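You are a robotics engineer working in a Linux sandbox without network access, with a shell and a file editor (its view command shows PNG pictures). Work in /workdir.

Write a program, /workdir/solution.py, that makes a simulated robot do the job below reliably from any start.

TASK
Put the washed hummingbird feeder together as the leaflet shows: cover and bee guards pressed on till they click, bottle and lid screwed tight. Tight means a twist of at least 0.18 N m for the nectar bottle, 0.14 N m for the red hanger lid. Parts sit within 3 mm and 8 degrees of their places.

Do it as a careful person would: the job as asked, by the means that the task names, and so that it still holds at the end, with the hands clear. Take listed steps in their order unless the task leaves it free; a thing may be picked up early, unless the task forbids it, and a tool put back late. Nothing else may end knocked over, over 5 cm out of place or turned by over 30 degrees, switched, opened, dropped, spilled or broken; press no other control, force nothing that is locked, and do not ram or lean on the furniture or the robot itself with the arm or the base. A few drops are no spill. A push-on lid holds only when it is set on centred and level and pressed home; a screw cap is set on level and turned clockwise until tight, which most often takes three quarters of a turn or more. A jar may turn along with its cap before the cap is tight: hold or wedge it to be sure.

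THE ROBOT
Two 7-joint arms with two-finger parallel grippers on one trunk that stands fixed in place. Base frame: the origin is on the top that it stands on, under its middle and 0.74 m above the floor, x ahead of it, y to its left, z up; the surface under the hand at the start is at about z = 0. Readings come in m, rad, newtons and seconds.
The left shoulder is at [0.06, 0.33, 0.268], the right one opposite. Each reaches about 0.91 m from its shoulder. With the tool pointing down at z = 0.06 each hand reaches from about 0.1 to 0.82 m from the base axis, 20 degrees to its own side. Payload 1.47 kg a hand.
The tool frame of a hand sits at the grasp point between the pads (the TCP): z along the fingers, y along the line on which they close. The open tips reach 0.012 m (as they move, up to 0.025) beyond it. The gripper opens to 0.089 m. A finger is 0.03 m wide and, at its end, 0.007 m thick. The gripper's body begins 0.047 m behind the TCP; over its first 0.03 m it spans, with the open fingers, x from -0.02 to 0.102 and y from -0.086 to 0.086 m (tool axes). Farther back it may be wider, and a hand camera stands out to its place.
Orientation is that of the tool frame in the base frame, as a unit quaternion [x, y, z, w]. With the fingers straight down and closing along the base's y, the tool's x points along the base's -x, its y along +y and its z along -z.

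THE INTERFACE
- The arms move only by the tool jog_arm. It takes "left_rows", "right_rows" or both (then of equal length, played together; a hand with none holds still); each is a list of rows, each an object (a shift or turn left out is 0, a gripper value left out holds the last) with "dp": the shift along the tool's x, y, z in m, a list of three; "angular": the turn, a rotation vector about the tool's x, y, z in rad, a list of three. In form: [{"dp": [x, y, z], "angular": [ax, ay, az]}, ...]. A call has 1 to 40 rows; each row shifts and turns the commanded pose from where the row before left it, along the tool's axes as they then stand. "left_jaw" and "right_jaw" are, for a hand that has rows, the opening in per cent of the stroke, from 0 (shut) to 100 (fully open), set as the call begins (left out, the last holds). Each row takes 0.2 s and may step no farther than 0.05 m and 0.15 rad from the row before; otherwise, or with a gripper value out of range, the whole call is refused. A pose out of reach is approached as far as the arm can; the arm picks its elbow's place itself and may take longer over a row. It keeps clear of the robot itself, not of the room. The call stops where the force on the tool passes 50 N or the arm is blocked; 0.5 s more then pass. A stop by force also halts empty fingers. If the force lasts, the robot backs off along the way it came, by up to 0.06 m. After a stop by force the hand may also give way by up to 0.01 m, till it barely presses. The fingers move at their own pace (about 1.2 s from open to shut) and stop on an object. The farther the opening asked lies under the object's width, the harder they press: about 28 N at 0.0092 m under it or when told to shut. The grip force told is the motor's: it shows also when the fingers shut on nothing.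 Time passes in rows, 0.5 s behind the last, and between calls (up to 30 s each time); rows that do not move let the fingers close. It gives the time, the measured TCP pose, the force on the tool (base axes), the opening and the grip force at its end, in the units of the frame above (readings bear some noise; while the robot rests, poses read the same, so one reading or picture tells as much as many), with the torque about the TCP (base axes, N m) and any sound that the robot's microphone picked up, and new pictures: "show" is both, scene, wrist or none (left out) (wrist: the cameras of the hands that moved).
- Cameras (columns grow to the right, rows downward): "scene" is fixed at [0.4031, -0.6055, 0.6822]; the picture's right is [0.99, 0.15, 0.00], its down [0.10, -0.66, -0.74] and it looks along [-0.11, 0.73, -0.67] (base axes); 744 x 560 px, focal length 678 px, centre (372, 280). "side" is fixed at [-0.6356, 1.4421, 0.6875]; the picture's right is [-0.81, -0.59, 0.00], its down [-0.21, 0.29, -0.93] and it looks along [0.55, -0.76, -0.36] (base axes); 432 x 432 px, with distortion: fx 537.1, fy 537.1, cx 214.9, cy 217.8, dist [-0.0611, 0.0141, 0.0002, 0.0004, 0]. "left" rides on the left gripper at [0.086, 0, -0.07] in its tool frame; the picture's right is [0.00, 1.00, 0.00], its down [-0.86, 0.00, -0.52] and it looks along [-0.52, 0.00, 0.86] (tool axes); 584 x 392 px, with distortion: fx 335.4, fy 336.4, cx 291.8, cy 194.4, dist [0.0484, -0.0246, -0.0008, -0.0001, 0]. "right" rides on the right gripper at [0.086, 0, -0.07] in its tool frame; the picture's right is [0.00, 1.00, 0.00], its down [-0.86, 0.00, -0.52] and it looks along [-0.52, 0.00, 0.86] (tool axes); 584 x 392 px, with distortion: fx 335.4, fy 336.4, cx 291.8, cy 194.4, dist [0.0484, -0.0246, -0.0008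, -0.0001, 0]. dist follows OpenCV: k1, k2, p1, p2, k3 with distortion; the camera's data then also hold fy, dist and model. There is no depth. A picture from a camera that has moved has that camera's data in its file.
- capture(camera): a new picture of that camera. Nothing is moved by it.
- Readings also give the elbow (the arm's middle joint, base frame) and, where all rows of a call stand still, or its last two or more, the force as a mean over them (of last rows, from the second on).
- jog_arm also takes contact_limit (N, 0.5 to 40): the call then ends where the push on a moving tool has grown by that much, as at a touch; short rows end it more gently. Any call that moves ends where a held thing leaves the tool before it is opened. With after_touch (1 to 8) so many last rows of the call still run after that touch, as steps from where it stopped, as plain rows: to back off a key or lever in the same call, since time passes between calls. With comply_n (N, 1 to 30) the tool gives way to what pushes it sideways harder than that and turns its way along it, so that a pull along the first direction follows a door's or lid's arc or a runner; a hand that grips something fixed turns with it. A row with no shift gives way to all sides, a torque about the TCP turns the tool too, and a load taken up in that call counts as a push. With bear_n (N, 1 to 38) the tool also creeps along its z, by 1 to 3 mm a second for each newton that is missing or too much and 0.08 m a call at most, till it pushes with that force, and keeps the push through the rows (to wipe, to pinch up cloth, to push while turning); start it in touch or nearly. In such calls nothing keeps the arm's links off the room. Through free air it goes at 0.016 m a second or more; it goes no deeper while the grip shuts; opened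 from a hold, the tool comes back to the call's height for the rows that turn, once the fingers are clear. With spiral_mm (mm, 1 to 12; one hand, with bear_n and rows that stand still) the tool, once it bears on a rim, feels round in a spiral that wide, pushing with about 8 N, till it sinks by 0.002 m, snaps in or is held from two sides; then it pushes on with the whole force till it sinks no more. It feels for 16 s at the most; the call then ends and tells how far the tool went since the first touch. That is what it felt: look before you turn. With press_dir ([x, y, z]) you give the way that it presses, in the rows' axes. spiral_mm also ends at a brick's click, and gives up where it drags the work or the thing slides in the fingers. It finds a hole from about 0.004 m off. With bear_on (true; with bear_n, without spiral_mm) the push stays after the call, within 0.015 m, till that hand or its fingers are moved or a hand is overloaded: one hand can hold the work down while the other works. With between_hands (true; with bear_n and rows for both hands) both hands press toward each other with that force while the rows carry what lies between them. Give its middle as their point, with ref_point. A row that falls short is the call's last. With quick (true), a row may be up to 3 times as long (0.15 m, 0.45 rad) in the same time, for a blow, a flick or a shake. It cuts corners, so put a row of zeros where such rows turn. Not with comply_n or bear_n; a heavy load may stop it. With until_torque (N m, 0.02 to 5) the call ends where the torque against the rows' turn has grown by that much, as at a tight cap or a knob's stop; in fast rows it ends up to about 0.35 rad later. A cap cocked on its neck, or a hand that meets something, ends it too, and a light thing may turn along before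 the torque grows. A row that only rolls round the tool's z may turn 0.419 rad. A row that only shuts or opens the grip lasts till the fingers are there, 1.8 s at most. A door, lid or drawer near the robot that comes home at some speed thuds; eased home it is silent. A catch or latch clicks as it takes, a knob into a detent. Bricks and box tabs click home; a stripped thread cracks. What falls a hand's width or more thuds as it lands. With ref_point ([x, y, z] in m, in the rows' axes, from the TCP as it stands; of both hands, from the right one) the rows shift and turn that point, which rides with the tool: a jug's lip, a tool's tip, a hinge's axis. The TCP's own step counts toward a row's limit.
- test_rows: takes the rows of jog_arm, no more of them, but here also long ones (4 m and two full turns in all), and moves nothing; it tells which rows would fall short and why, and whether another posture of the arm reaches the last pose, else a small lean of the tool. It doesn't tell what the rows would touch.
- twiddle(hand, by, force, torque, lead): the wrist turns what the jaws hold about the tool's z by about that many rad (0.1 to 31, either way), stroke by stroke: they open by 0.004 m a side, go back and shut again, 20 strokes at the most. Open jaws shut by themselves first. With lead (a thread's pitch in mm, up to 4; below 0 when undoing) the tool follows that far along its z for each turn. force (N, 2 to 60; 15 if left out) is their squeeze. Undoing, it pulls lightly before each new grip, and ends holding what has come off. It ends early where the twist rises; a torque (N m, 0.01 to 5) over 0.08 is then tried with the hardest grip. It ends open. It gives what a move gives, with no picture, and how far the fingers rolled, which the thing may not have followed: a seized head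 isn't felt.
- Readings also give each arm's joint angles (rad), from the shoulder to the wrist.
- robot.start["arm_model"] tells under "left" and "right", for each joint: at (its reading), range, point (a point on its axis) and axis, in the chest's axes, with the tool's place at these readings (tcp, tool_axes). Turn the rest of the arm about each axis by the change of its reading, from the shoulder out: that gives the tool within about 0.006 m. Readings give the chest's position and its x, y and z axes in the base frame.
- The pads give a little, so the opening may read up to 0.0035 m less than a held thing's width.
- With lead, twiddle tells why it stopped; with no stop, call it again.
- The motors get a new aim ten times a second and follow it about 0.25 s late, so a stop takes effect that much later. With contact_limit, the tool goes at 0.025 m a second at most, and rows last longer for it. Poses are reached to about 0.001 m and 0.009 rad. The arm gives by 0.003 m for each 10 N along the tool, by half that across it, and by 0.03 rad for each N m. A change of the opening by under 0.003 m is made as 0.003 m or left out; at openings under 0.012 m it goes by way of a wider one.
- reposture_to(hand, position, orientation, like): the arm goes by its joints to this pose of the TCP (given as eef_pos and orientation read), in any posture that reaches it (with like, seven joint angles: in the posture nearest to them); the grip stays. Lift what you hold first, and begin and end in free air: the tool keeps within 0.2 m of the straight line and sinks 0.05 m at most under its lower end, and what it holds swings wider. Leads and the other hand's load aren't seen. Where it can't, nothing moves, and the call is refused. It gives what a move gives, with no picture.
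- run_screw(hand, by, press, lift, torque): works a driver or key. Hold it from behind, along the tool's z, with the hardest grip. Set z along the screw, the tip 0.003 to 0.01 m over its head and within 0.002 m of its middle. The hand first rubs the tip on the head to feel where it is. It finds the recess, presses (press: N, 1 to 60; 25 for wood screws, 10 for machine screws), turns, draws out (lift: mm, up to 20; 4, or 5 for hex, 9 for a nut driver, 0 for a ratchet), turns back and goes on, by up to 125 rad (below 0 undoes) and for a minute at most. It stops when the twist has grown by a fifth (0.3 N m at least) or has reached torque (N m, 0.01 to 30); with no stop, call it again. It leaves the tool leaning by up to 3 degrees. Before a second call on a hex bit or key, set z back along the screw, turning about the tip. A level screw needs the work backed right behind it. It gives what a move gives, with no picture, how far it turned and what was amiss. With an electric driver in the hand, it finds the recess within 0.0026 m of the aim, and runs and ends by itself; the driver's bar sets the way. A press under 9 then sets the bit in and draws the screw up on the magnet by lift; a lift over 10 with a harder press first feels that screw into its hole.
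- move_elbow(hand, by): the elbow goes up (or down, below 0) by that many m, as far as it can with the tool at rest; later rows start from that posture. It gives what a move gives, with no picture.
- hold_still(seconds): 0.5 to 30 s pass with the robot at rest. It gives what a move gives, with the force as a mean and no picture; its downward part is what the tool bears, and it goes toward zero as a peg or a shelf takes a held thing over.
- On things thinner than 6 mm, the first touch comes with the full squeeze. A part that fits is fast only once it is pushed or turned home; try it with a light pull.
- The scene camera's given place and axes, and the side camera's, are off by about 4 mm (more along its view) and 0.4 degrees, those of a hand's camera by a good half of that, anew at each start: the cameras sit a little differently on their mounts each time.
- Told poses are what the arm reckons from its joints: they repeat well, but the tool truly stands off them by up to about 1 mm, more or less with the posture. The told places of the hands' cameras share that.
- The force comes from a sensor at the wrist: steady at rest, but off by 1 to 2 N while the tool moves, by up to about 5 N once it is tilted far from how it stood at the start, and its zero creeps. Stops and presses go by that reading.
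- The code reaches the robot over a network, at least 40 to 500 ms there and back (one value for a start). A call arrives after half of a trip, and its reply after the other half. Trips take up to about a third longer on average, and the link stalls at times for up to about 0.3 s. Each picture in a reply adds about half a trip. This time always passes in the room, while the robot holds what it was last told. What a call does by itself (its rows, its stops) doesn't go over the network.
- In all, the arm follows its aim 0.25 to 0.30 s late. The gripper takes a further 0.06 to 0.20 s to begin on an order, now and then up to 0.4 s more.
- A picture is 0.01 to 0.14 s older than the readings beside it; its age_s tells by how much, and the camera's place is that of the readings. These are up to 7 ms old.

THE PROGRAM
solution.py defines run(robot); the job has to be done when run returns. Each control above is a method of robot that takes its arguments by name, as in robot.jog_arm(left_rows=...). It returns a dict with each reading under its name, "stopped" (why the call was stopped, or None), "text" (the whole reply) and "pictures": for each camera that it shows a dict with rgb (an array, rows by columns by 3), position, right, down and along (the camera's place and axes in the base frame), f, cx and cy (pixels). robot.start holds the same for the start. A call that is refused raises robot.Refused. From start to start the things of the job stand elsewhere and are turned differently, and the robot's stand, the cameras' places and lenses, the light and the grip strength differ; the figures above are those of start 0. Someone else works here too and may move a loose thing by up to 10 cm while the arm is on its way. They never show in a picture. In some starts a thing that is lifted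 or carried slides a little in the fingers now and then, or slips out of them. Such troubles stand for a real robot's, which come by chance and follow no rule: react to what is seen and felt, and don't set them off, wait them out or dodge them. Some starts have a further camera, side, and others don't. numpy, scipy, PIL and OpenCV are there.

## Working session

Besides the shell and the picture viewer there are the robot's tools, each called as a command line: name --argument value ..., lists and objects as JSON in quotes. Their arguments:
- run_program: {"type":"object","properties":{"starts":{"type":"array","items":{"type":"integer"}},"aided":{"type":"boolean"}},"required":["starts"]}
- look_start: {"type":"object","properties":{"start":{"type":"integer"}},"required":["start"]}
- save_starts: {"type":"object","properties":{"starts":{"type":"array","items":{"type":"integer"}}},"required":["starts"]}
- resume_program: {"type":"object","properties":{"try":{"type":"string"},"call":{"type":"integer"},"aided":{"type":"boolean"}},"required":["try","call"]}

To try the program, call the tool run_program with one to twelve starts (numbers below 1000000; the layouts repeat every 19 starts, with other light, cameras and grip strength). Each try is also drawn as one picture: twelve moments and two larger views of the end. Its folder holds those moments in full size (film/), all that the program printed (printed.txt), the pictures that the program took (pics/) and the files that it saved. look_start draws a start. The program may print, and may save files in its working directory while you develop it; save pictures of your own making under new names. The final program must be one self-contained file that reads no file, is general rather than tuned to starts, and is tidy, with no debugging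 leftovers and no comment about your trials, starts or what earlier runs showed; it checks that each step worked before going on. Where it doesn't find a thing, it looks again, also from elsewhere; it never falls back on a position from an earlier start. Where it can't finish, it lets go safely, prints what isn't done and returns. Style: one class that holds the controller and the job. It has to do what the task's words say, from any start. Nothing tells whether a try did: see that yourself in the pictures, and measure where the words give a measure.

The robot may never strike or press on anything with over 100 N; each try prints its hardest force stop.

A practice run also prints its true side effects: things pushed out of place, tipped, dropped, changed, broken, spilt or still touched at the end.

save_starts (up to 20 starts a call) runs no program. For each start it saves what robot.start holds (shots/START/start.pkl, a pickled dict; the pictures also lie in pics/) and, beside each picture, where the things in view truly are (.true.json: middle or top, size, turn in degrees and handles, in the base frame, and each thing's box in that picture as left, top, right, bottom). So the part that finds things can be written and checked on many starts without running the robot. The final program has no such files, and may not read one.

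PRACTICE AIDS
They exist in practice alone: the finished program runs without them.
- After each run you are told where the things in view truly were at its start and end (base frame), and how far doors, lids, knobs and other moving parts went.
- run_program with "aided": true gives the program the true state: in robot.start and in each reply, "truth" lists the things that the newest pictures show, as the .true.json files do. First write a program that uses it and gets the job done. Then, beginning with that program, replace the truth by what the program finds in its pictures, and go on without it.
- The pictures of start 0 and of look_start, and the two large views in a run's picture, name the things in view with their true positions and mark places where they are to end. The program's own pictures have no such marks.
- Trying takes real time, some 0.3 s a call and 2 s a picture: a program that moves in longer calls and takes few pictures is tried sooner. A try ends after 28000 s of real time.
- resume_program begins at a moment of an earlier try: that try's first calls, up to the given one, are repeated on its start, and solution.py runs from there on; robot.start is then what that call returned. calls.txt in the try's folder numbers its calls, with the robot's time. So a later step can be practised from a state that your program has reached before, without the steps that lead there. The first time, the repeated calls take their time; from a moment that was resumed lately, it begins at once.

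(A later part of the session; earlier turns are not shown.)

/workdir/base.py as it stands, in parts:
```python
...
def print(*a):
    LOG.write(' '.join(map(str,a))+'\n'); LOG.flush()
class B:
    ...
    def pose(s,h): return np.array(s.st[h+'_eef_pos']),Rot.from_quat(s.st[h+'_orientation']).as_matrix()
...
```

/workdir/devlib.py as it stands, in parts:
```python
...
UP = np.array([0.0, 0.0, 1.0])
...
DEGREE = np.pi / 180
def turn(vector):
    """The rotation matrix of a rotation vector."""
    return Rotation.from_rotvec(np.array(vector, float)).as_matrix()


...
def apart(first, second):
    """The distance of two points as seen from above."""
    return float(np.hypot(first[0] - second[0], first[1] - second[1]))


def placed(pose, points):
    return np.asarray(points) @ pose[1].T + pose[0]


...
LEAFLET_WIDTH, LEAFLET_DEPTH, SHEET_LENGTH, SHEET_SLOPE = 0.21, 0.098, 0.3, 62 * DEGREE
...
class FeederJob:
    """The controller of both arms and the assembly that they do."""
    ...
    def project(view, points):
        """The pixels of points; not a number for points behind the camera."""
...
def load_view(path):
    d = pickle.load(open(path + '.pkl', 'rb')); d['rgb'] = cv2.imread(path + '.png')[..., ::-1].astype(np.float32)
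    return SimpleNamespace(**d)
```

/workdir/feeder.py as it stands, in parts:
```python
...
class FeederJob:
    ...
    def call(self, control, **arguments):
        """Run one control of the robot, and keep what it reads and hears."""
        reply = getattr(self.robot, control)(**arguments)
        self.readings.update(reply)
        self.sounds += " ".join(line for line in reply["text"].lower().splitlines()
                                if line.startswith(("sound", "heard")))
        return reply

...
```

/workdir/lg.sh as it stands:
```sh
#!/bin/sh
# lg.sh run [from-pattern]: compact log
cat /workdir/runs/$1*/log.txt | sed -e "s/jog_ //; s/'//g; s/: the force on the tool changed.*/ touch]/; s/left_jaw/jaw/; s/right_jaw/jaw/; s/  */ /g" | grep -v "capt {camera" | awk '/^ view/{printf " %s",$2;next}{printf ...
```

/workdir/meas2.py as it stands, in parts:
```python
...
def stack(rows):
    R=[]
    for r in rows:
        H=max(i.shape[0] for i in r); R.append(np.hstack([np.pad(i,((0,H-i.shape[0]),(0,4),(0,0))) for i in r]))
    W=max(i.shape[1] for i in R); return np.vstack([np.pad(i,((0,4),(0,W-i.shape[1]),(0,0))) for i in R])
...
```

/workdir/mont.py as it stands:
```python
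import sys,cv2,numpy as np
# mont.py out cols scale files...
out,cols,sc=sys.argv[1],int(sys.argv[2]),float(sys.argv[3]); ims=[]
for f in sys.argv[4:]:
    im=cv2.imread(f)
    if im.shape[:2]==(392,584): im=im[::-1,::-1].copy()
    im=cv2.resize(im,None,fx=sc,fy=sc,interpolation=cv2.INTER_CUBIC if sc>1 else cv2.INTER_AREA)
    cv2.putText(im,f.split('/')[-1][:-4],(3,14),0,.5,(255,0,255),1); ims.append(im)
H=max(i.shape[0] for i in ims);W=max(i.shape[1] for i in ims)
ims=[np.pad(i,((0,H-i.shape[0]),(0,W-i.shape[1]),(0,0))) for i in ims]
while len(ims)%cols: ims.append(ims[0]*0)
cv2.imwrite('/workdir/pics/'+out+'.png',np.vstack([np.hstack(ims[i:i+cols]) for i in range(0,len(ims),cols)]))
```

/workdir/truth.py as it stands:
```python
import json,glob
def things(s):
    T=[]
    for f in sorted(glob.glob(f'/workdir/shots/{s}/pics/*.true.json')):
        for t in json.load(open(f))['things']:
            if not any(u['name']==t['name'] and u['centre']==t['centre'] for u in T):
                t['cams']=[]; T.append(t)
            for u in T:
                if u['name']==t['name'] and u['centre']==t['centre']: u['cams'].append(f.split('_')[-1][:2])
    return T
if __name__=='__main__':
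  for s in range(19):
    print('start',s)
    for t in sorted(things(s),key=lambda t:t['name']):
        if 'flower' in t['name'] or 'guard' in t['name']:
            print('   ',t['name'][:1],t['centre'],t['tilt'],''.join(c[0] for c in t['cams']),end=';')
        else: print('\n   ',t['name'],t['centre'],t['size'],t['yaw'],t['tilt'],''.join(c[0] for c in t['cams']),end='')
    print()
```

resume_program --try "runs/013_start8" --call 235 --aided true

```text
start 8: the program ran to its end; ended at 580 s after 72 calls; force stops 0; side effects: none; picture: runs/017_start8/film.png
truly, at the start (base frame, m): nectar basin middle [0.36, 0.25, 0.015], turned -90.0 degrees; green perch ring middle [0.199, 0.485, 0.006], turned -100.0 degrees; white feeder flower middle [0.416, 0.361, 0.006], turned 168.0 degrees; white feeder flower middle [0.449, 0.552, 0.006], turned 27.0 degrees; white feeder flower middle [0.252, 0.289, 0.006], turned -174.0 degrees; white feeder flower middle [0.402, 0.473, 0.006], turned -70.0 degrees; black seal ring middle [0.297, -0.094, 0.003], turned 36.0 degrees; red basin cover middle [0.316, 0.09, 0.016], turned -119.0 degrees; yellow bee guard middle [0.473, 0.303, 0.007], turned -84.0 degrees; yellow bee guard middle [0.522, 0.034, 0.007], turned 37.0 degrees; yellow bee guard middle [0.131, 0.091, 0.007], turned 93.0 degrees; yellow bee guard middle [0.496, 0.249, 0.007], turned 145.0 degrees; nectar bottle middle [0.404, -0.112, 0.028], turned 168.0 degrees; red hanger lid middle [0.144, -0.022, 0.018], turned -30.0 degrees; leaflet middle [0.692, 0.203, 0.133], turned -92.0 degrees
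truly, at the end (base frame, m): nectar basin middle [0.386, 0.246, 0.015], turned -103.0 degrees; green perch ring middle [0.386, 0.245, 0.01], turned 167.0 degrees; white feeder flower middle [0.345, 0.245, 0.04], turned -171.0 degrees; white feeder flower middle [0.449, 0.552, 0.006], turned 27.0 degrees; white feeder flower middle [0.252, 0.289, 0.006], turned -174.0 degrees; white feeder flower middle [0.388, 0.206, 0.04], turned 164.0 degrees; black seal ring middle [0.387, 0.247, 0.037], turned 57.0 degrees; red basin cover middle [0.386, 0.246, 0.038], turned -133.0 degrees; yellow bee guard middle [0.345, 0.245, 0.053], turned -79.0 degrees; yellow bee guard middle [0.522, 0.034, 0.007], turned 37.0 degrees; yellow bee guard middle [0.131, 0.091, 0.007], turned 93.0 degrees; yellow bee guard middle [0.388, 0.205, 0.053], turned 66.0 degrees; nectar bottle middle [0.386, 0.246, 0.096], turned -177.0 degrees; red hanger lid middle [0.386, 0.246, 0.16], turned 118.0 degrees; leaflet middle [0.692, 0.203, 0.133], turned -92.0 degrees
```

```bash
cd /workdir && W=300 ./lg.sh 017;  python3 mont.py m 4 0.66 runs/017_start8/v0*.png
```

```text
2 t426 {jaw: 71.99} l [364.1 250.3 120.4] yaw29 z[0.1 0. ] F[-0.1, 0.0, -0.3] T[0.0, -0.01, 0.0] gap64.0/0.0 
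3 t429 {contact_limit: 3} l [364.4 249.9 105.5] yaw29 z[0.1 0. ] F[-0.2, -0.1, 0.3] T[0.02, 0.0, -0.01] gap64.0/0.1 ["stopped in row 10 (left hand) touch]
4 t431 {jaw: 0.0} l [364.4 250. 105.5] yaw29 z[ 0.1 -0.1] F[0.2, -0.1, -0.1] T[0.01, 0.01, -0.01] gap58.1/26.3 
5 t433 {bear_n: 30, bear_on: True} l [367.5 249.3 105.7] yaw29 z[0.1 0. ] F[-9.7, 2.5, 29.2] T[0.08, 0.39, -0.02] gap58.1/26.9 
 yaws [-30.0, -156.0, -119.0, -91.0, 179.0] rel 126.0 -37.0 [0.367, 0.249, 0.015] tilt 0 [0.0, 0.037]
7 t437 {bear_n: 30, until_torque: 0.3} l [368. 249.4 105.8] yaw24 z[0.2 0. ] F[-1.9, 0.4, 2.4] T[0.02, 0.03, -0.01] gap58.1/26.9 [stopped in row 6 (left hand): the torque grew by the amount asked; the commanded pose is now the measured one]
 yaws [-30.0, -161.0, -120.0, -91.0, 179.0] rel 131.0 -41.0 [0.368, 0.249, 0.015] tilt 0 [0.0, 0.037]
9 t439 l [368.4 249.1 105.8] yaw24 z[0.3 0.1] F[-0.4, 0.5, 0.5] T[0.05, 0.01, -0.02] gap57.8/26.1 
10 t441 {bear_n: 30, until_torque: 0.35} l [372.3 248.7 105.9] yaw19 z[0.5 0.1] F[-1.9, 0.1, 2.5] T[0.01, 0.17, 0.0] gap57.8/26.7 [stopped in row 6 (left hand): the torque grew by the amount asked; the commanded pose is now the measured one]
 yaws [-30.0, -166.0, -123.0, -93.0, 177.0] rel 136.0 -43.0 [0.372, 0.248, 0.015] tilt 0 [0.0, 0.037]
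12 t444 l [372.4 248.7 106. ] yaw19 z[0.5 0.1] F[-0.6, -0.1, 0.5] T[0.01, -0.04, -0.01] gap57.8/26.5 
13 t445 {jaw: 84.36} l [372.5 248.7 106. ] yaw19 z[0.5 0.1] F[-0.2, 0.0, 0.0] T[0.02, -0.03, -0.01] gap75.2/0.0 
14 t446 l [372.5 249.3 215.2] yaw19 z[0.5 0.1] F[0.1, -0.2, -0.4] T[0.03, 0.0, -0.02] gap75.2/0.1 
15 t449 repo l [372.1 249. 220.3] yaw77 z[ 0.2 -0. ] F[-0.1, -0.1, -0.4] T[0.01, -0.01, -0.02] gap75.2/0.0 q[ 0.24 -0.5 0.01 2.54 0.01 1.11 1.6 ] 
16 t450 l [372. 249. 220.1] yaw77 z[ 0.2 -0. ] F[0.0, -0.1, -0.3] T[0.01, 0.0, -0.01] gap75.2/0.1  v001
 fit bottle [372. 250. 40.] r[0. 0. 0.] moved [-0.4 1.3 0. ] seen 1.00 q 0.95 c 23
 fit cover [371.8 250.5 22. ] r[0. 0. 0.] moved [-0.6 1.8 0. ] seen 1.00 q 0.84 c 37
17 t453 repo l [143.8 -22.3 220. ] yaw-77 z[0.2 0. ] F[0.1, -0.1, -0.2] T[0.01, 0.01, -0.01] gap75.2/0.0 q[ 1.3 -0.35 0.04 2.42 0.01 1.08 -0.01] 
18 t454 repo l [143.6 -22.2 130.1] yaw-77 z[0.1 0.2] F[-0.1, -0.2, -0.3] T[0.02, -0.01, -0.01] gap75.2/0.1 q[ 1.28 -0.21 0.06 2.57 0.01 0.78 -0.01] 
19 t456 {jaw: 89.99} l [144.1 -21.6 63.3] yaw-77 z[-0.3 -0.2] F[-0.1, 0.0, -0.3] T[-0.01, -0.01, -0.01] gap80.5/0.0  v002
 fit lid [144. -23. 0.] r[ 0. 0. -30.] moved [-0. -1. 0.] seen 1.00 q 0.97 c 18
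20 t458 l [143.7 -23.4 23.2] yaw-76 z[ 0.4 -0. ] F[0.1, 0.0, -0.2] T[0.01, 0.01, -0.01] gap80.5/0.0 
21 t460 {jaw: 0.0} l [143.7 -23.4 23.3] yaw-76 z[ 0.4 -0. ] F[0.0, 0.0, 0.1] T[0.0, 0.01, -0.01] gap58.7/26.8 
22 t462 l [143.7 -23.4 23.3] yaw-76 z[ 0.4 -0. ] F[0.1, 0.0, 0.1] T[0.01, 0.01, -0.01] gap58.7/27.1  v003
 fit lid [143.9 -22.9 0. ] r[ 0. 0. -30.] moved [-0.1 0.1 0. ] seen 0.74 q 0.70 c 9
23 t464 l [144.3 -23. 83.8] yaw-77 z[-0.2 0.3] F[0.2, -0.2, -0.6] T[0.02, 0.03, -0.01] gap58.7/27.0  v004
 fit lid [144.2 -22.4 60.5] r[ 0.1 0.6 -30.5] moved [-0. -0. -0.] seen 0.74 q 0.70 c 18
24 t466 l [144.3 -21.7 229.2] yaw-77 z[-0.1 0.4] F[0.0, 0.0, -0.8] T[0.0, 0.0, -0.01] gap58.7/27.5 
25 t469 repo l [372.2 250.8 230. ] yaw77 z[-0. -0.2] F[0.0, -0.2, -0.4] T[0.02, -0.01, -0.01] gap58.7/27.4 q[ 0.25 -0.51 -0. 2.51 0. 1.14 1.6 ] 
26 t471 l [371.8 249.9 205.3] yaw77 z[ 0.1 -0.1] F[-0.2, -0.1, -0.4] T[0.01, -0.02, -0.01] gap58.7/26.9  v005
27 t472 l [371.7 251. 181.5] yaw77 z[ 0.1 -0.1] F[0.0, -0.2, -0.3] T[0.02, 0.0, -0.01] gap58.7/26.8 
 fine [-0.5 0.7 6.2]
28 t474 l [372.7 250.2 180.1] yaw77 z[-0.4 0.3] F[0.1, -0.2, -0.3] T[0.03, 0.01, -0.01] gap58.7/26.9 
 fine [ 0.5 -0.1 4.8]
29 t475 l [372.5 250.5 179. ] yaw78 z[ 0.1 -0.1] F[0.1, 0.0, -0.2] T[0.0, 0.01, 0.0] gap58.7/27.2 
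 fine [0.3 0.2 3.7]
30 t476 l [372.5 250.5 179. ] yaw78 z[ 0.1 -0.1] F[0.0, 0.0, -0.3] T[-0.01, 0.01, 0.0] gap58.7/27.2  v006
31 t479 {contact_limit: 4} l [372.7 250. 170.7] yaw78 z[-0.2 0. ] F[0.0, -0.4, 0.7] T[0.05, 0.13, 0.0] gap58.7/27.9 ["stopped in row 7 (left hand) touch]
 part at [372.5 249.6 147.4] r[ -0.3 -0. 123.7]
 yaws [124.0, -166.0, -123.0, -93.0, 178.0] rel -70.0 -43.0 [0.372, 0.249, 0.015] tilt 0 [0.147, 0.184]
33 t486 {bear_n: 8, until_torque: 0.07} l [373.2 249.6 169. ] yaw-163 z[ 0.4 -0.1] F[-2.4, 0.3, 8.2] T[0.09, 0.11, 0.02] gap58.7/27.1 
 yaws [-117.0, -166.0, -123.0, -93.0, 177.0] rel 49.0 -43.0 [0.374, 0.25, 0.015] tilt 0 [0.146, 0.183]
35 t488 {jaw: 84.36} l [373.1 249.6 169. ] yaw-163 z[ 0.4 -0.1] F[0.1, -0.1, -0.2] T[0.0, 0.01, 0.0] gap74.9/0.0 
36 t491 l [372.7 250.4 165.5] yaw78 z[0.2 0.1] F[0.1, 0.0, -0.1] T[0.0, 0.0, 0.0] gap74.9/0.1 
37 t492 l [372.5 248.8 168.7] yaw77 z[0.3 0.2] F[0.0, -0.1, -0.4] T[0.0, -0.01, 0.0] gap74.9/0.0 
38 t495 {jaw: 0.0} l [372.8 248.8 169. ] yaw77 z[0.3 0.1] F[0.2, 0.0, -0.1] T[-0.01, 0.01, 0.0] gap58.4/27.5 
39 t505 {bear_n: 8, until_torque: 0.07} l [375.5 248.2 167.5] yaw-163 z[ 0.5 -0. ] F[1.7, -1.2, 9.8] T[-0.07, 0.08, 0.02] gap58.1/27.2 
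 yaws [4.0, -171.0, -128.0, -98.0, 172.0] rel 175.0 -43.0 [0.374, 0.248, 0.015] tilt 0 [0.145, 0.181]
41 t508 {jaw: 84.36} l [375.2 248.2 167.5] yaw-163 z[ 0.5 -0. ] F[0.0, -0.2, 0.0] T[0.02, 0.01, -0.01] gap75.2/0.0 
42 t511 l [372.8 249.1 162.2] yaw78 z[-0. -0.2] F[0.0, 0.0, -0.2] T[0.0, -0.01, 0.0] gap75.2/0.1 
43 t512 l [375.3 248.2 167.2] yaw77 z[0. 0.] F[-0.1, 0.1, -0.3] T[-0.02, -0.01, -0.01] gap75.2/0.0 
44 t514 {jaw: 0.0} l [375.3 248.3 167.2] yaw77 z[0.2 0.3] F[-0.1, 0.0, 0.0] T[-0.01, -0.03, -0.01] gap58.7/27.1 
45 t523 {bear_n: 8, until_torque: 0.07} l [376. 248.1 165.8] yaw-163 z[ 0.4 -0.1] F[-2.5, -0.4, 8.3] T[0.04, 0.08, 0.02] gap58.7/27.1 
 yaws [123.0, -172.0, -129.0, -99.0, 171.0] rel -65.0 -43.0 [0.377, 0.248, 0.015] tilt 0 [0.143, 0.18]
47 t525 {jaw: 84.36} l [376. 248.1 165.9] yaw-163 z[ 0.4 -0.1] F[0.1, 0.0, -0.2] T[0.01, 0.01, 0.0] gap74.9/0.0 
48 t528 l [375.6 248.7 162.2] yaw78 z[0.3 0.2] F[0.3, 0.3, 0.2] T[-0.04, 0.02, 0.0] gap74.9/0.1 
49 t529 l [376. 248.1 165.9] yaw78 z[0.2 0.1] F[0.0, 0.0, -0.4] T[0.0, 0.01, -0.01] gap74.9/0.0 
50 t531 {jaw: 0.0} l [375.9 247.8 166.1] yaw78 z[0.2 0.1] F[0.3, 0.0, -0.1] T[0.0, 0.0, -0.01] gap58.7/27.0 
51 t540 {bear_n: 8, until_torque: 0.07} l [378.1 247.1 164.3] yaw-163 z[ 0.6 -0. ] F[1.2, 0.3, 6.4] T[-0.04, 0.0, 0.02] gap58.7/27.2 
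 yaws [-118.0, -174.0, -131.0, -101.0, 169.0] rel 56.0 -43.0 [0.378, 0.247, 0.015] tilt 0 [0.142, 0.179]
53 t542 {jaw: 84.36} l [378. 247.1 164.2] yaw-163 z[ 0.5 -0. ] F[0.0, 0.0, -0.3] T[0.0, 0.0, -0.01] gap75.2/0.0 
54 t546 l [376. 247.8 159.8] yaw77 z[0.1 0.1] F[-0.1, 0.0, -0.2] T[-0.01, -0.03, -0.01] gap75.2/0.3 
55 t547 l [378.2 247.1 163.9] yaw77 z[0. 0.2] F[0.0, 0.1, -0.1] T[-0.02, 0.0, -0.01] gap75.2/0.1 
56 t549 {jaw: 0.0} l [378.2 247.1 163.9] yaw77 z[0. 0.2] F[0.0, 0.1, 0.2] T[-0.01, 0.0, 0.0] gap58.4/27.3 
57 t553 {bear_n: 8, until_torque: 0.07} l [379.2 246.7 163.5] yaw-28 z[ 0.4 -0.1] F[-0.8, -0.1, 0.6] T[-0.06, -0.01, -0.04] gap58.4/27.2 [stopped in row 14 (left hand): the torque grew by the amount asked; the commanded pose is now the measured one]
 yaws [138.0, -173.0, -130.0, -100.0, 170.0] rel -49.0 -43.0 [0.379, 0.247, 0.015] tilt 0 [0.141, 0.178]
59 t556 {bear_n: 15, bear_on: True} l [381. 246.3 163.2] yaw-28 z[ 0.8 -0.3] F[-3.6, 0.9, 14.7] T[-0.09, 0.11, -0.05] gap58.4/27.2 
 yaws [138.0, -173.0, -130.0, -100.0, 170.0] rel -49.0 -43.0 [0.381, 0.246, 0.015] tilt 0 [0.141, 0.178]
61 t561 {bear_n: 15, until_torque: 0.2} l [381.9 246.8 162.5] yaw-40 z[ 0.8 -0.5] F[-1.3, 0.4, 1.0] T[-0.01, 0.0, -0.01] gap58.1/26.4 [stopped in row 13 (left hand): the torque grew by the amount asked; the commanded pose is now the measured one]
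 yaws [127.0, -173.0, -130.0, -100.0, 170.0] rel -60.0 -43.0 [0.381, 0.247, 0.015] tilt 0 [0.141, 0.178]
63 t563 l [382. 246.7 162.6] yaw-40 z[ 0.8 -0.5] F[-1.1, 0.6, 0.3] T[-0.03, 0.0, 0.0] gap58.1/26.3 
64 t567 {bear_n: 15, until_torque: 0.25} l [386.1 245.8 162.4] yaw-49 z[ 1.4 -1.1] F[-1.1, 0.6, 0.7] T[-0.01, 0.07, -0.01] gap58.1/26.0 [stopped in row 9 (left hand): the torque grew by the amount asked; the commanded pose is now the measured one]
 yaws [118.0, -177.0, -133.0, -103.0, 167.0] rel -65.0 -44.0 [0.386, 0.246, 0.015] tilt 0 [0.141, 0.178]
66 t569 l [386.1 245.8 162.4] yaw-49 z[ 1.4 -1.1] F[-0.6, 0.1, 0.4] T[-0.03, 0.06, -0.01] gap58.1/26.2 
67 t571 l [386.1 245.8 162.4] yaw-49 z[ 1.4 -1.1] F[-0.5, 0.2, 0.5] T[-0.04, 0.05, -0.01] gap58.1/26.3  v007
68 t573 l [386.4 246.2 182.4] yaw-49 z[ 1.4 -1.1] F[-0.2, -0.1, -3.2] T[0.01, -0.04, 0.0] gap58.1/26.2  v008
 TRUE basin [387. 246. 35.] yaw -103.0 tilt 0 [20. 50.] 
 TRUE cover [386. 246. 58.] yaw -133.0 tilt 0 [42. 73.] 
 TRUE perch [387. 245. 30.] yaw 167.0 tilt 0 [22. 38.] 
 TRUE bottle [386. 246. 116.] yaw -177.0 tilt 0 [ 60. 172.] 
 TRUE lid [386. 246. 180.] yaw 118.0 tilt 0 [161. 198.] 
70 t577 {contact_limit: 4} l [386.4 246.3 162.3] yaw-49 z[ 1.4 -1.1] F[-0.2, 0.0, -2.5] T[0.0, 0.03, -0.02] gap58.1/25.6 ["stopped in row 13 (left hand) touch]
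71 t578 {jaw: 89.99} l [386.4 246.2 162.3] yaw-49 z[ 1.4 -1.1] F[0.2, -0.1, 0.1] T[0.01, 0.03, -0.01] gap80.5/0.1 
72 t580 l [386. 246.2 242.8] yaw-49 z[ 1.4 -1.1] F[0.0, -0.1, -0.3] T[0.0, 0.0, -0.01] gap80.5/0.1  v009
```

View /workdir/pics/m.png

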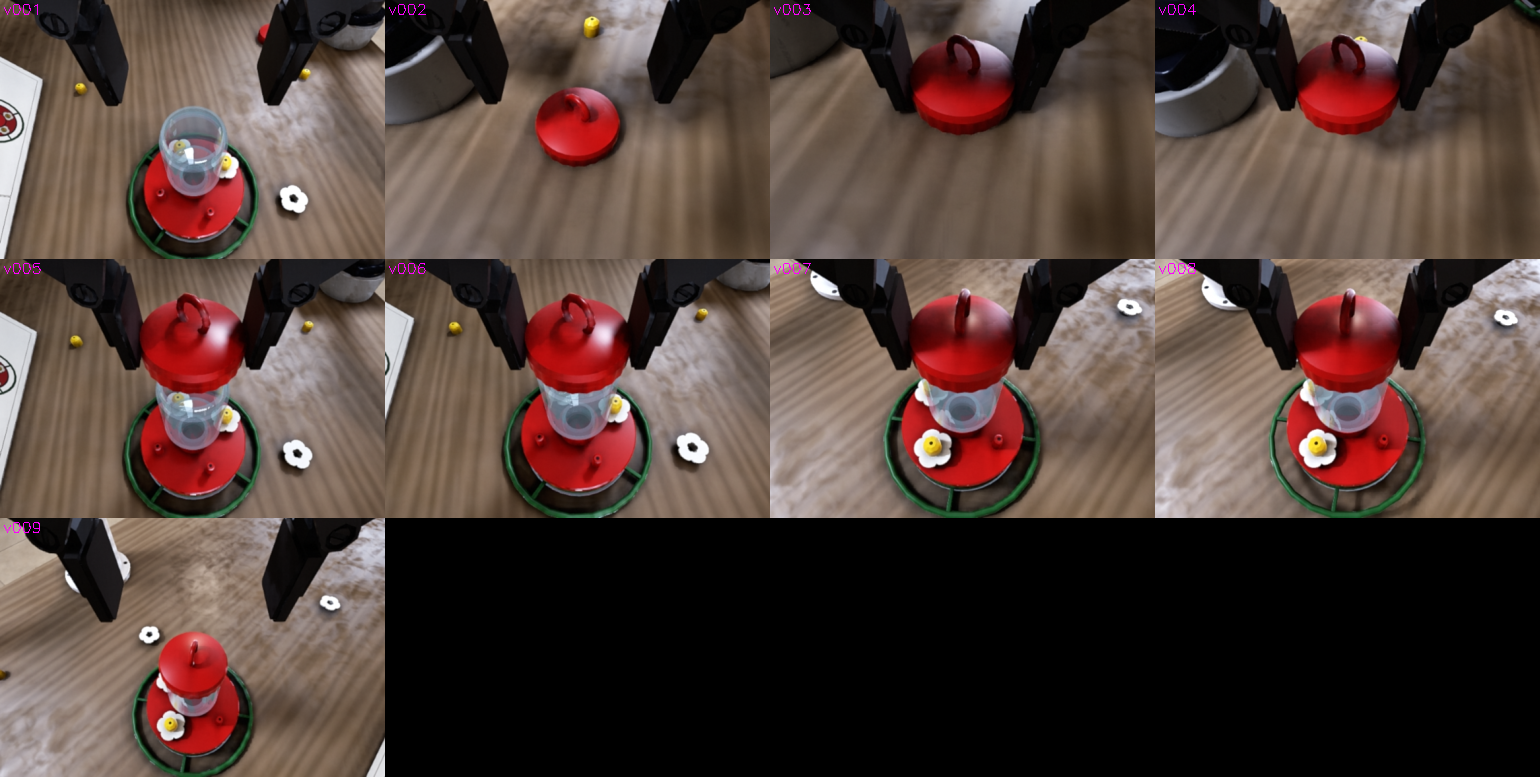

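```bash
cd /workdir
cat lay.py; ls pics | head -50; ls shots/4 shots/4/pics
```

```text
import cv2,numpy as np,pickle
from truth import things
ims=[]
S=260
for s in range(19):
    im=np.full((400,300,3),255,np.uint8)
    P=lambda x,y:(int((x+0.1)*S),int(200-y*S))
    d=pickle.load(open(f'shots/{s}/start.pkl','rb'))
    for h in('left','right'):
        p=np.array(d['arm_model'][h]['point'][0])+np.array(d['chest position'])
        cv2.circle(im,P(p[0],p[1]),int(.063*S),(0,0,0),1)
        cv2.circle(im,P(p[0],p[1]),int(.7*S),(200,200,200),1)
        cv2.drawMarker(im,P(*d[h+'_eef_pos'][:2]),(0,0,0),0,8)
    col={'black seal ring':(0,0,0),'green perch ring':(0,160,0),'nectar basin':(255,100,0),'nectar bottle':(255,0,255),'red basin cover':(0,0,255),'red hanger lid':(0,0,255),'white feeder flower':(150,150,150),'yellow bee guard':(0,200,255)}
    for t in things(s):
        c=t['centre']
        if t['name']=='leaflet':
            a=np.radians(t['yaw']);u=np.array([np.cos(a),np.sin(a)]);v=np.array([-u[1],u[0]])
            pts=[P(*(np.array(c[:2])+i*u*.21+j*v*.0965)) for i,j in((1,1),(1,-1),(-1,-1),(-1,1))]
            cv2.polylines(im,[np.array(pts)],True,(0,0,0))
        elif t['name'] in col: cv2.circle(im,P(*c[:2]),int(t['size'][0]/2*S)+1,col[t['name']],-1 if 'perch' not in t['name'] else 2)
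        else: print(s,t)
    cv2.putText(im,str(s),(5,20),0,.6,(0,0,0));cv2.rectangle(im,(0,0),(299,399),(0,0,0))
    ims.append(im)
    T=things(s)
    print(s,len(T),np.round(d['chest position'],3),d['arm_model']['left']['point'][0],d['arm_model']['right']['point'][0],d['left_eef_pos'],d['right_eef_pos'],list(d['pictures']),set((t['name'][:9],t['tilt']) for t in T if t['tilt']), sorted(set(t['foot_top_z'][0] for t in T)))
ims+= [ims[0]*0]*2
cv2.imwrite('pics/lay.png',np.vstack([np.hstack(ims[i*7:i*7+7]) for i in range(3)]))
a.png
b.png
lay.png
m.png
m0.png
m1.png
m2.png
shots/4:
pics
start.pkl

shots/4/pics:
000_left.json
000_left.png
000_left.true.json
000_right.json
000_right.png
000_right.true.json
000_scene.json
000_scene.png
000_scene.true.json
000_side.json
000_side.png
000_side.true.json
```

save_starts --starts '[19,23,27,42,1003]'

```text
shots/19: start.pkl, pics/000_scene.true.json, pics/000_right.true.json, pics/000_left.true.json, pics/000_side.true.json
shots/23: start.pkl, pics/000_scene.true.json, pics/000_right.true.json, pics/000_left.true.json, pics/000_side.true.json
shots/27: start.pkl, pics/000_scene.true.json, pics/000_right.true.json, pics/000_left.true.json, pics/000_side.true.json
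shots/42: start.pkl, pics/000_scene.true.json, pics/000_right.true.json, pics/000_left.true.json, pics/000_side.true.json
shots/1003: start.pkl, pics/000_scene.true.json, pics/000_right.true.json, pics/000_left.true.json, pics/000_side.true.json
```

```bash
cd /workdir && python3 - <<'E'
from truth import things
import pickle
for s in (0,19,4,23,42,8,27,15,1003):
    d=pickle.load(open(f'shots/{s}/start.pkl','rb'))
    print(s,[(t['name'][:10],t['centre'][:2],t['yaw']) for t in things(s) if t['name'] in('nectar basin','leaflet','nectar bottle')],d['left_eef_pos'],d['right_eef_pos'],d['pictures']['scene']['position'])
E
python3 mont.py m 4 0.52 shots/{4,23,42,6,9,13,14,15,1003,0,19,5}/pics/000_scene.png
```

```text
0 [('nectar bas', [0.337, 0.223], -179.0), ('nectar bot', [0.358, 0.013], 18.0), ('leaflet', [0.712, 0.108], -86.0)] [0.3965, 0.2394, 0.3089] [0.3886, -0.0496, 0.2958] [ 0.4031 -0.6055  0.6822]
19 [('nectar bas', [0.337, 0.223], -179.0), ('nectar bot', [0.358, 0.013], 18.0), ('leaflet', [0.712, 0.108], -86.0)] [0.3865, 0.2545, 0.3211] [0.3891, -0.0424, 0.2928] [ 0.0857 -0.9025  0.8259]
4 [('nectar bas', [0.596, -0.001], 108.0), ('nectar bot', [0.787, -0.275], 31.0), ('leaflet', [0.508, 0.378], -2.0)] [0.3991, 0.2344, 0.3387] [0.4368, -0.1535, 0.2591] [ 0.6671 -0.2025  1.0515]
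23 [('nectar bas', [0.596, -0.001], 108.0), ('nectar bot', [0.787, -0.274], 31.0), ('leaflet', [0.508, 0.378], -2.0)] [0.4208, 0.1927, 0.2613] [0.3728, -0.1211, 0.3089] [ 0.7746 -0.1623  1.0334]
42 [('nectar bas', [0.596, -0.001], 108.0), ('nectar bot', [0.787, -0.275], 31.0), ('leaflet', [0.508, 0.378], -2.0)] [0.3478, 0.18, 0.3396] [0.4583, -0.1811, 0.269] [ 0.4023 -0.2426  1.0473]
8 [('nectar bas', [0.36, 0.25], -90.0), ('nectar bot', [0.404, -0.112], 168.0), ('leaflet', [0.692, 0.203], -92.0)] [0.4592, 0.4512, 0.308] [0.4627, -0.0163, 0.3002] [ 0.1089 -0.0244  1.0406]
27 [('nectar bas', [0.36, 0.25], -90.0), ('nectar bot', [0.404, -0.112], 168.0), ('leaflet', [0.692, 0.203], -92.0)] [0.4523, 0.4249, 0.2912] [0.4629, -0.0035, 0.3354] [ 0.7353 -0.3882  0.7406]
15 [('nectar bas', [0.55, -0.01], 180.0), ('nectar bot', [0.473, -0.154], 28.0), ('leaflet', [0.654, -0.366], 175.0)] [0.4385, 0.1469, 0.2547] [0.3508, -0.1754, 0.3366] [1.5381 0.3487 0.8476]
1003 [('nectar bas', [0.55, -0.01], 180.0), ('nectar bot', [0.473, -0.154], 28.0), ('leaflet', [0.654, -0.366], 175.0)] [0.419, 0.1966, 0.2572] [0.3669, -0.1377, 0.3107] [0.5291 0.2516 1.0599]
```

View /workdir/pics/lay.png

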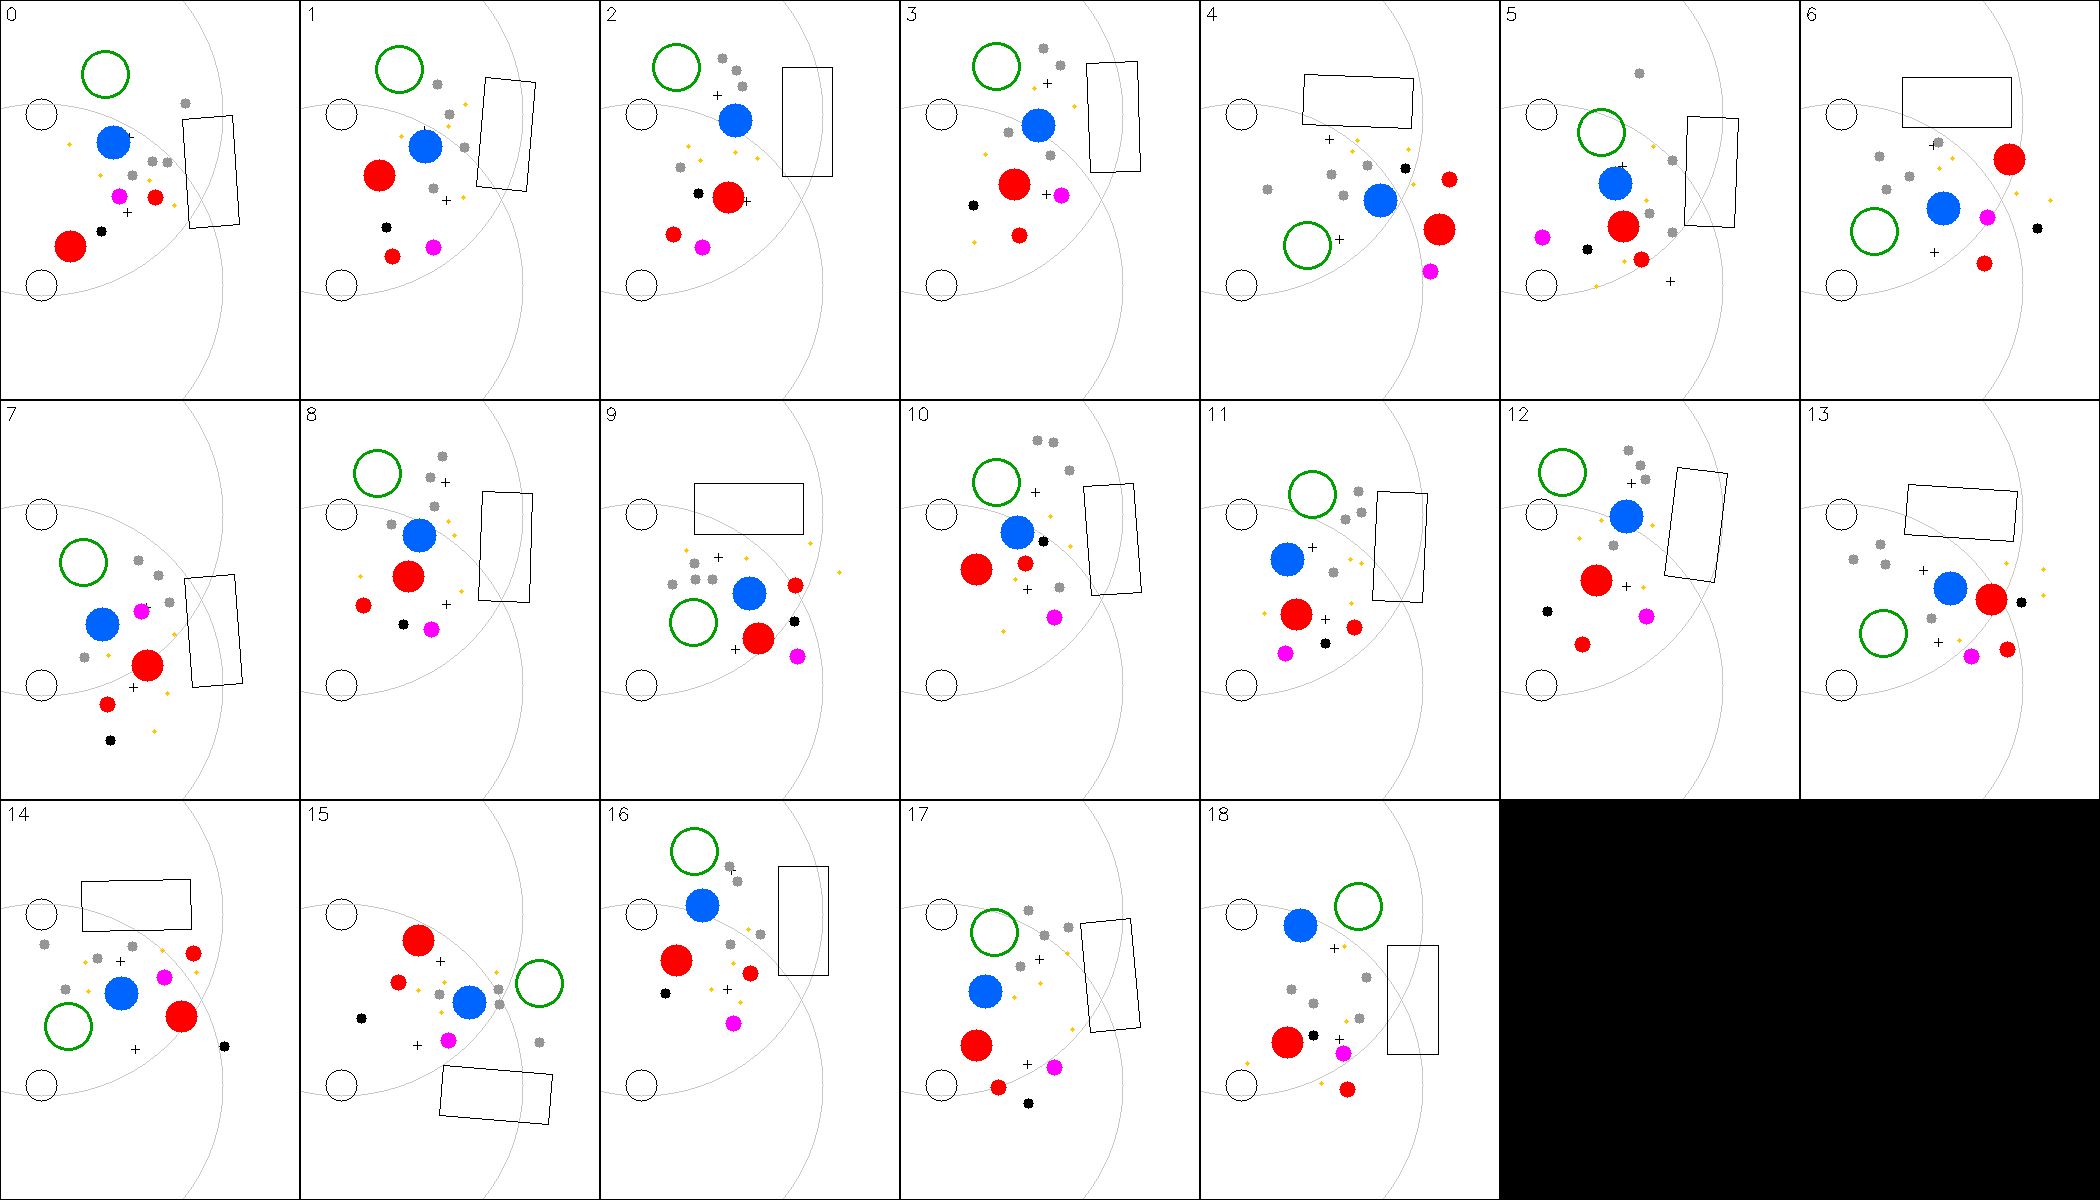

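View /workdir/pics/m.png

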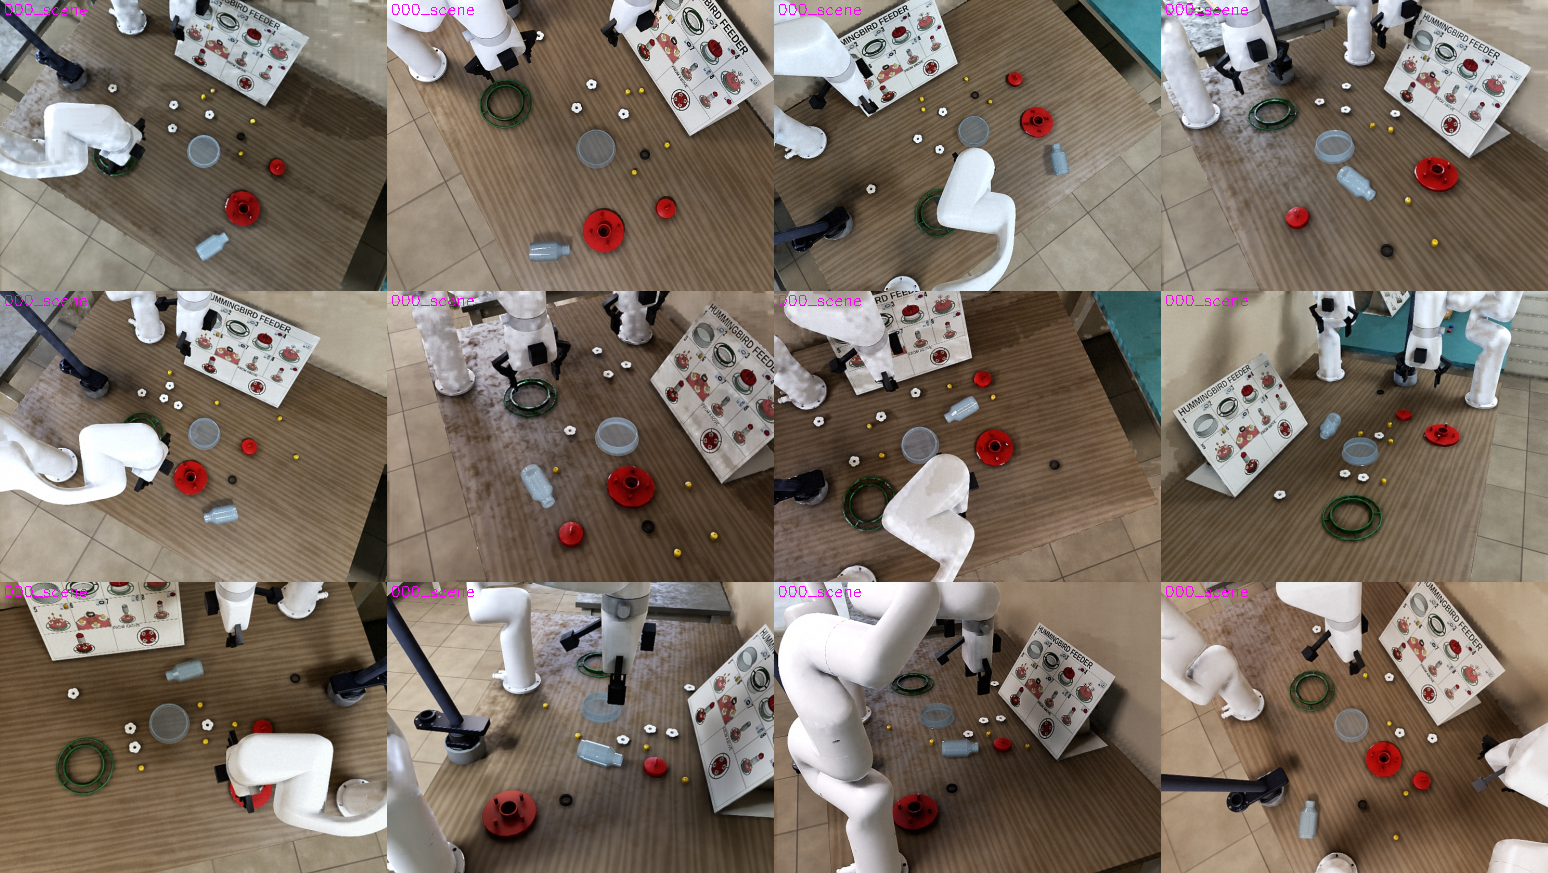

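```bash
cd /workdir && python3 - <<'E'
from devlib import *
from truth import things
import glob
best=[]
for f in glob.glob('runs/*/v*.pkl'):
    if 'start8' not in f: continue
    v=load_view(f[:-4])
    L=(np.array([.692,.203,0]),turn(-92*DEGREE*UP))
    def P(u,s): return placed(L,np.stack([u,-.0965+s*np.cos(SHEET_SLOPE),s*np.sin(SHEET_SLOPE)],-1))
    c=P(np.array(.101),np.array(.048)); px=FeederJob.project(v,c)
    if np.isfinite(px).all() and 30<px[0]<554 and 30<px[1]<362: best.append((np.linalg.norm(c-v.camera[0]),f,v))
best.sort(key=lambda b:b[0]); ims=[]
for d,f,v in best[:10]:
    u,s=np.meshgrid(np.linspace(.05,.15,300),np.linspace(.098,-.002,300)); px=FeederJob.project(v,P(u,s)).astype(np.float32)
    ims.append(cv2.remap(v.rgb,px[...,0],px[...,1],cv2.INTER_CUBIC)[...,::-1]); print(f,round(d,3))
while len(ims)<10: ims.append(ims[0]*0)
cv2.imwrite('pics/m.png',np.vstack([np.hstack(ims[:5]),np.hstack(ims[5:])]))
for s in range(19):
    out=[]
    for t in things(s):
        r=[apart(t['centre'],(.06,y)) for y in(.33,-.33)]
        if t['name']=='nectar basin': out.insert(0,f'basin L{r[0]:.2f} R{r[1]:.2f}')
        elif t['name']!='leaflet' and not any(.26<x<.69 for x in r): out.append(f"{t['name'].split()[-2][:5]}{t['name'].split()[-1][:3]} L{r[0]:.2f} R{r[1]:.2f}")
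    print(s,out)
E
```

```text
runs/009_start8/v016.pkl 0.404
runs/009_start8/v017.pkl 0.405
runs/009_start8/v015.pkl 0.407
runs/009_start8/v014.pkl 0.427
0 ['basin L0.30 R0.62']
1 ['basin L0.34 R0.62']
2 ['basin L0.36 R0.73', 'perchrin L0.23 R0.85']
3 ['basin L0.37 R0.72']
4 ['basin L0.63 R0.63', 'basincov L0.88 R0.79', 'beegua L0.71 R0.77', 'nectabot L0.95 R0.73', 'hangelid L0.84 R0.90']
5 ['basin L0.39 R0.48', 'beegua L0.70 R0.21']
6 ['basin L0.53 R0.49', 'sealrin L0.87 R0.78', 'beegua L0.87 R0.87', 'beegua L0.74 R0.76']
7 ['basin L0.48 R0.33']
8 ['basin L0.31 R0.65', 'perchrin L0.21 R0.83']
9 ['basin L0.52 R0.55', 'beegua L0.80 R0.88']
10 ['basin L0.30 R0.66', 'perchrin L0.24 R0.81']
11 ['basin L0.25 R0.52']
12 ['basin L0.33 R0.73', 'perchrin L0.18 R0.83']
13 ['basin L0.51 R0.56', 'sealrin L0.77 R0.76', 'beegua L0.80 R0.89', 'beegua L0.84 R0.85']
14 ['basin L0.43 R0.47', 'sealrin L0.87 R0.72']
15 ['basin L0.60 R0.59', 'perchrin L0.81 R0.86', 'feedeflo L0.91 R0.78']
16 ['basin L0.24 R0.73']
17 ['basin L0.34 R0.40', 'hangelid L0.70 R0.22']
18 ['basin L0.23 R0.66'][ WARN:0@1.269] global loadsave.cpp:1063 imwrite_ Unsupported depth image for selected encoder is fallbacked to CV_8U.
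```

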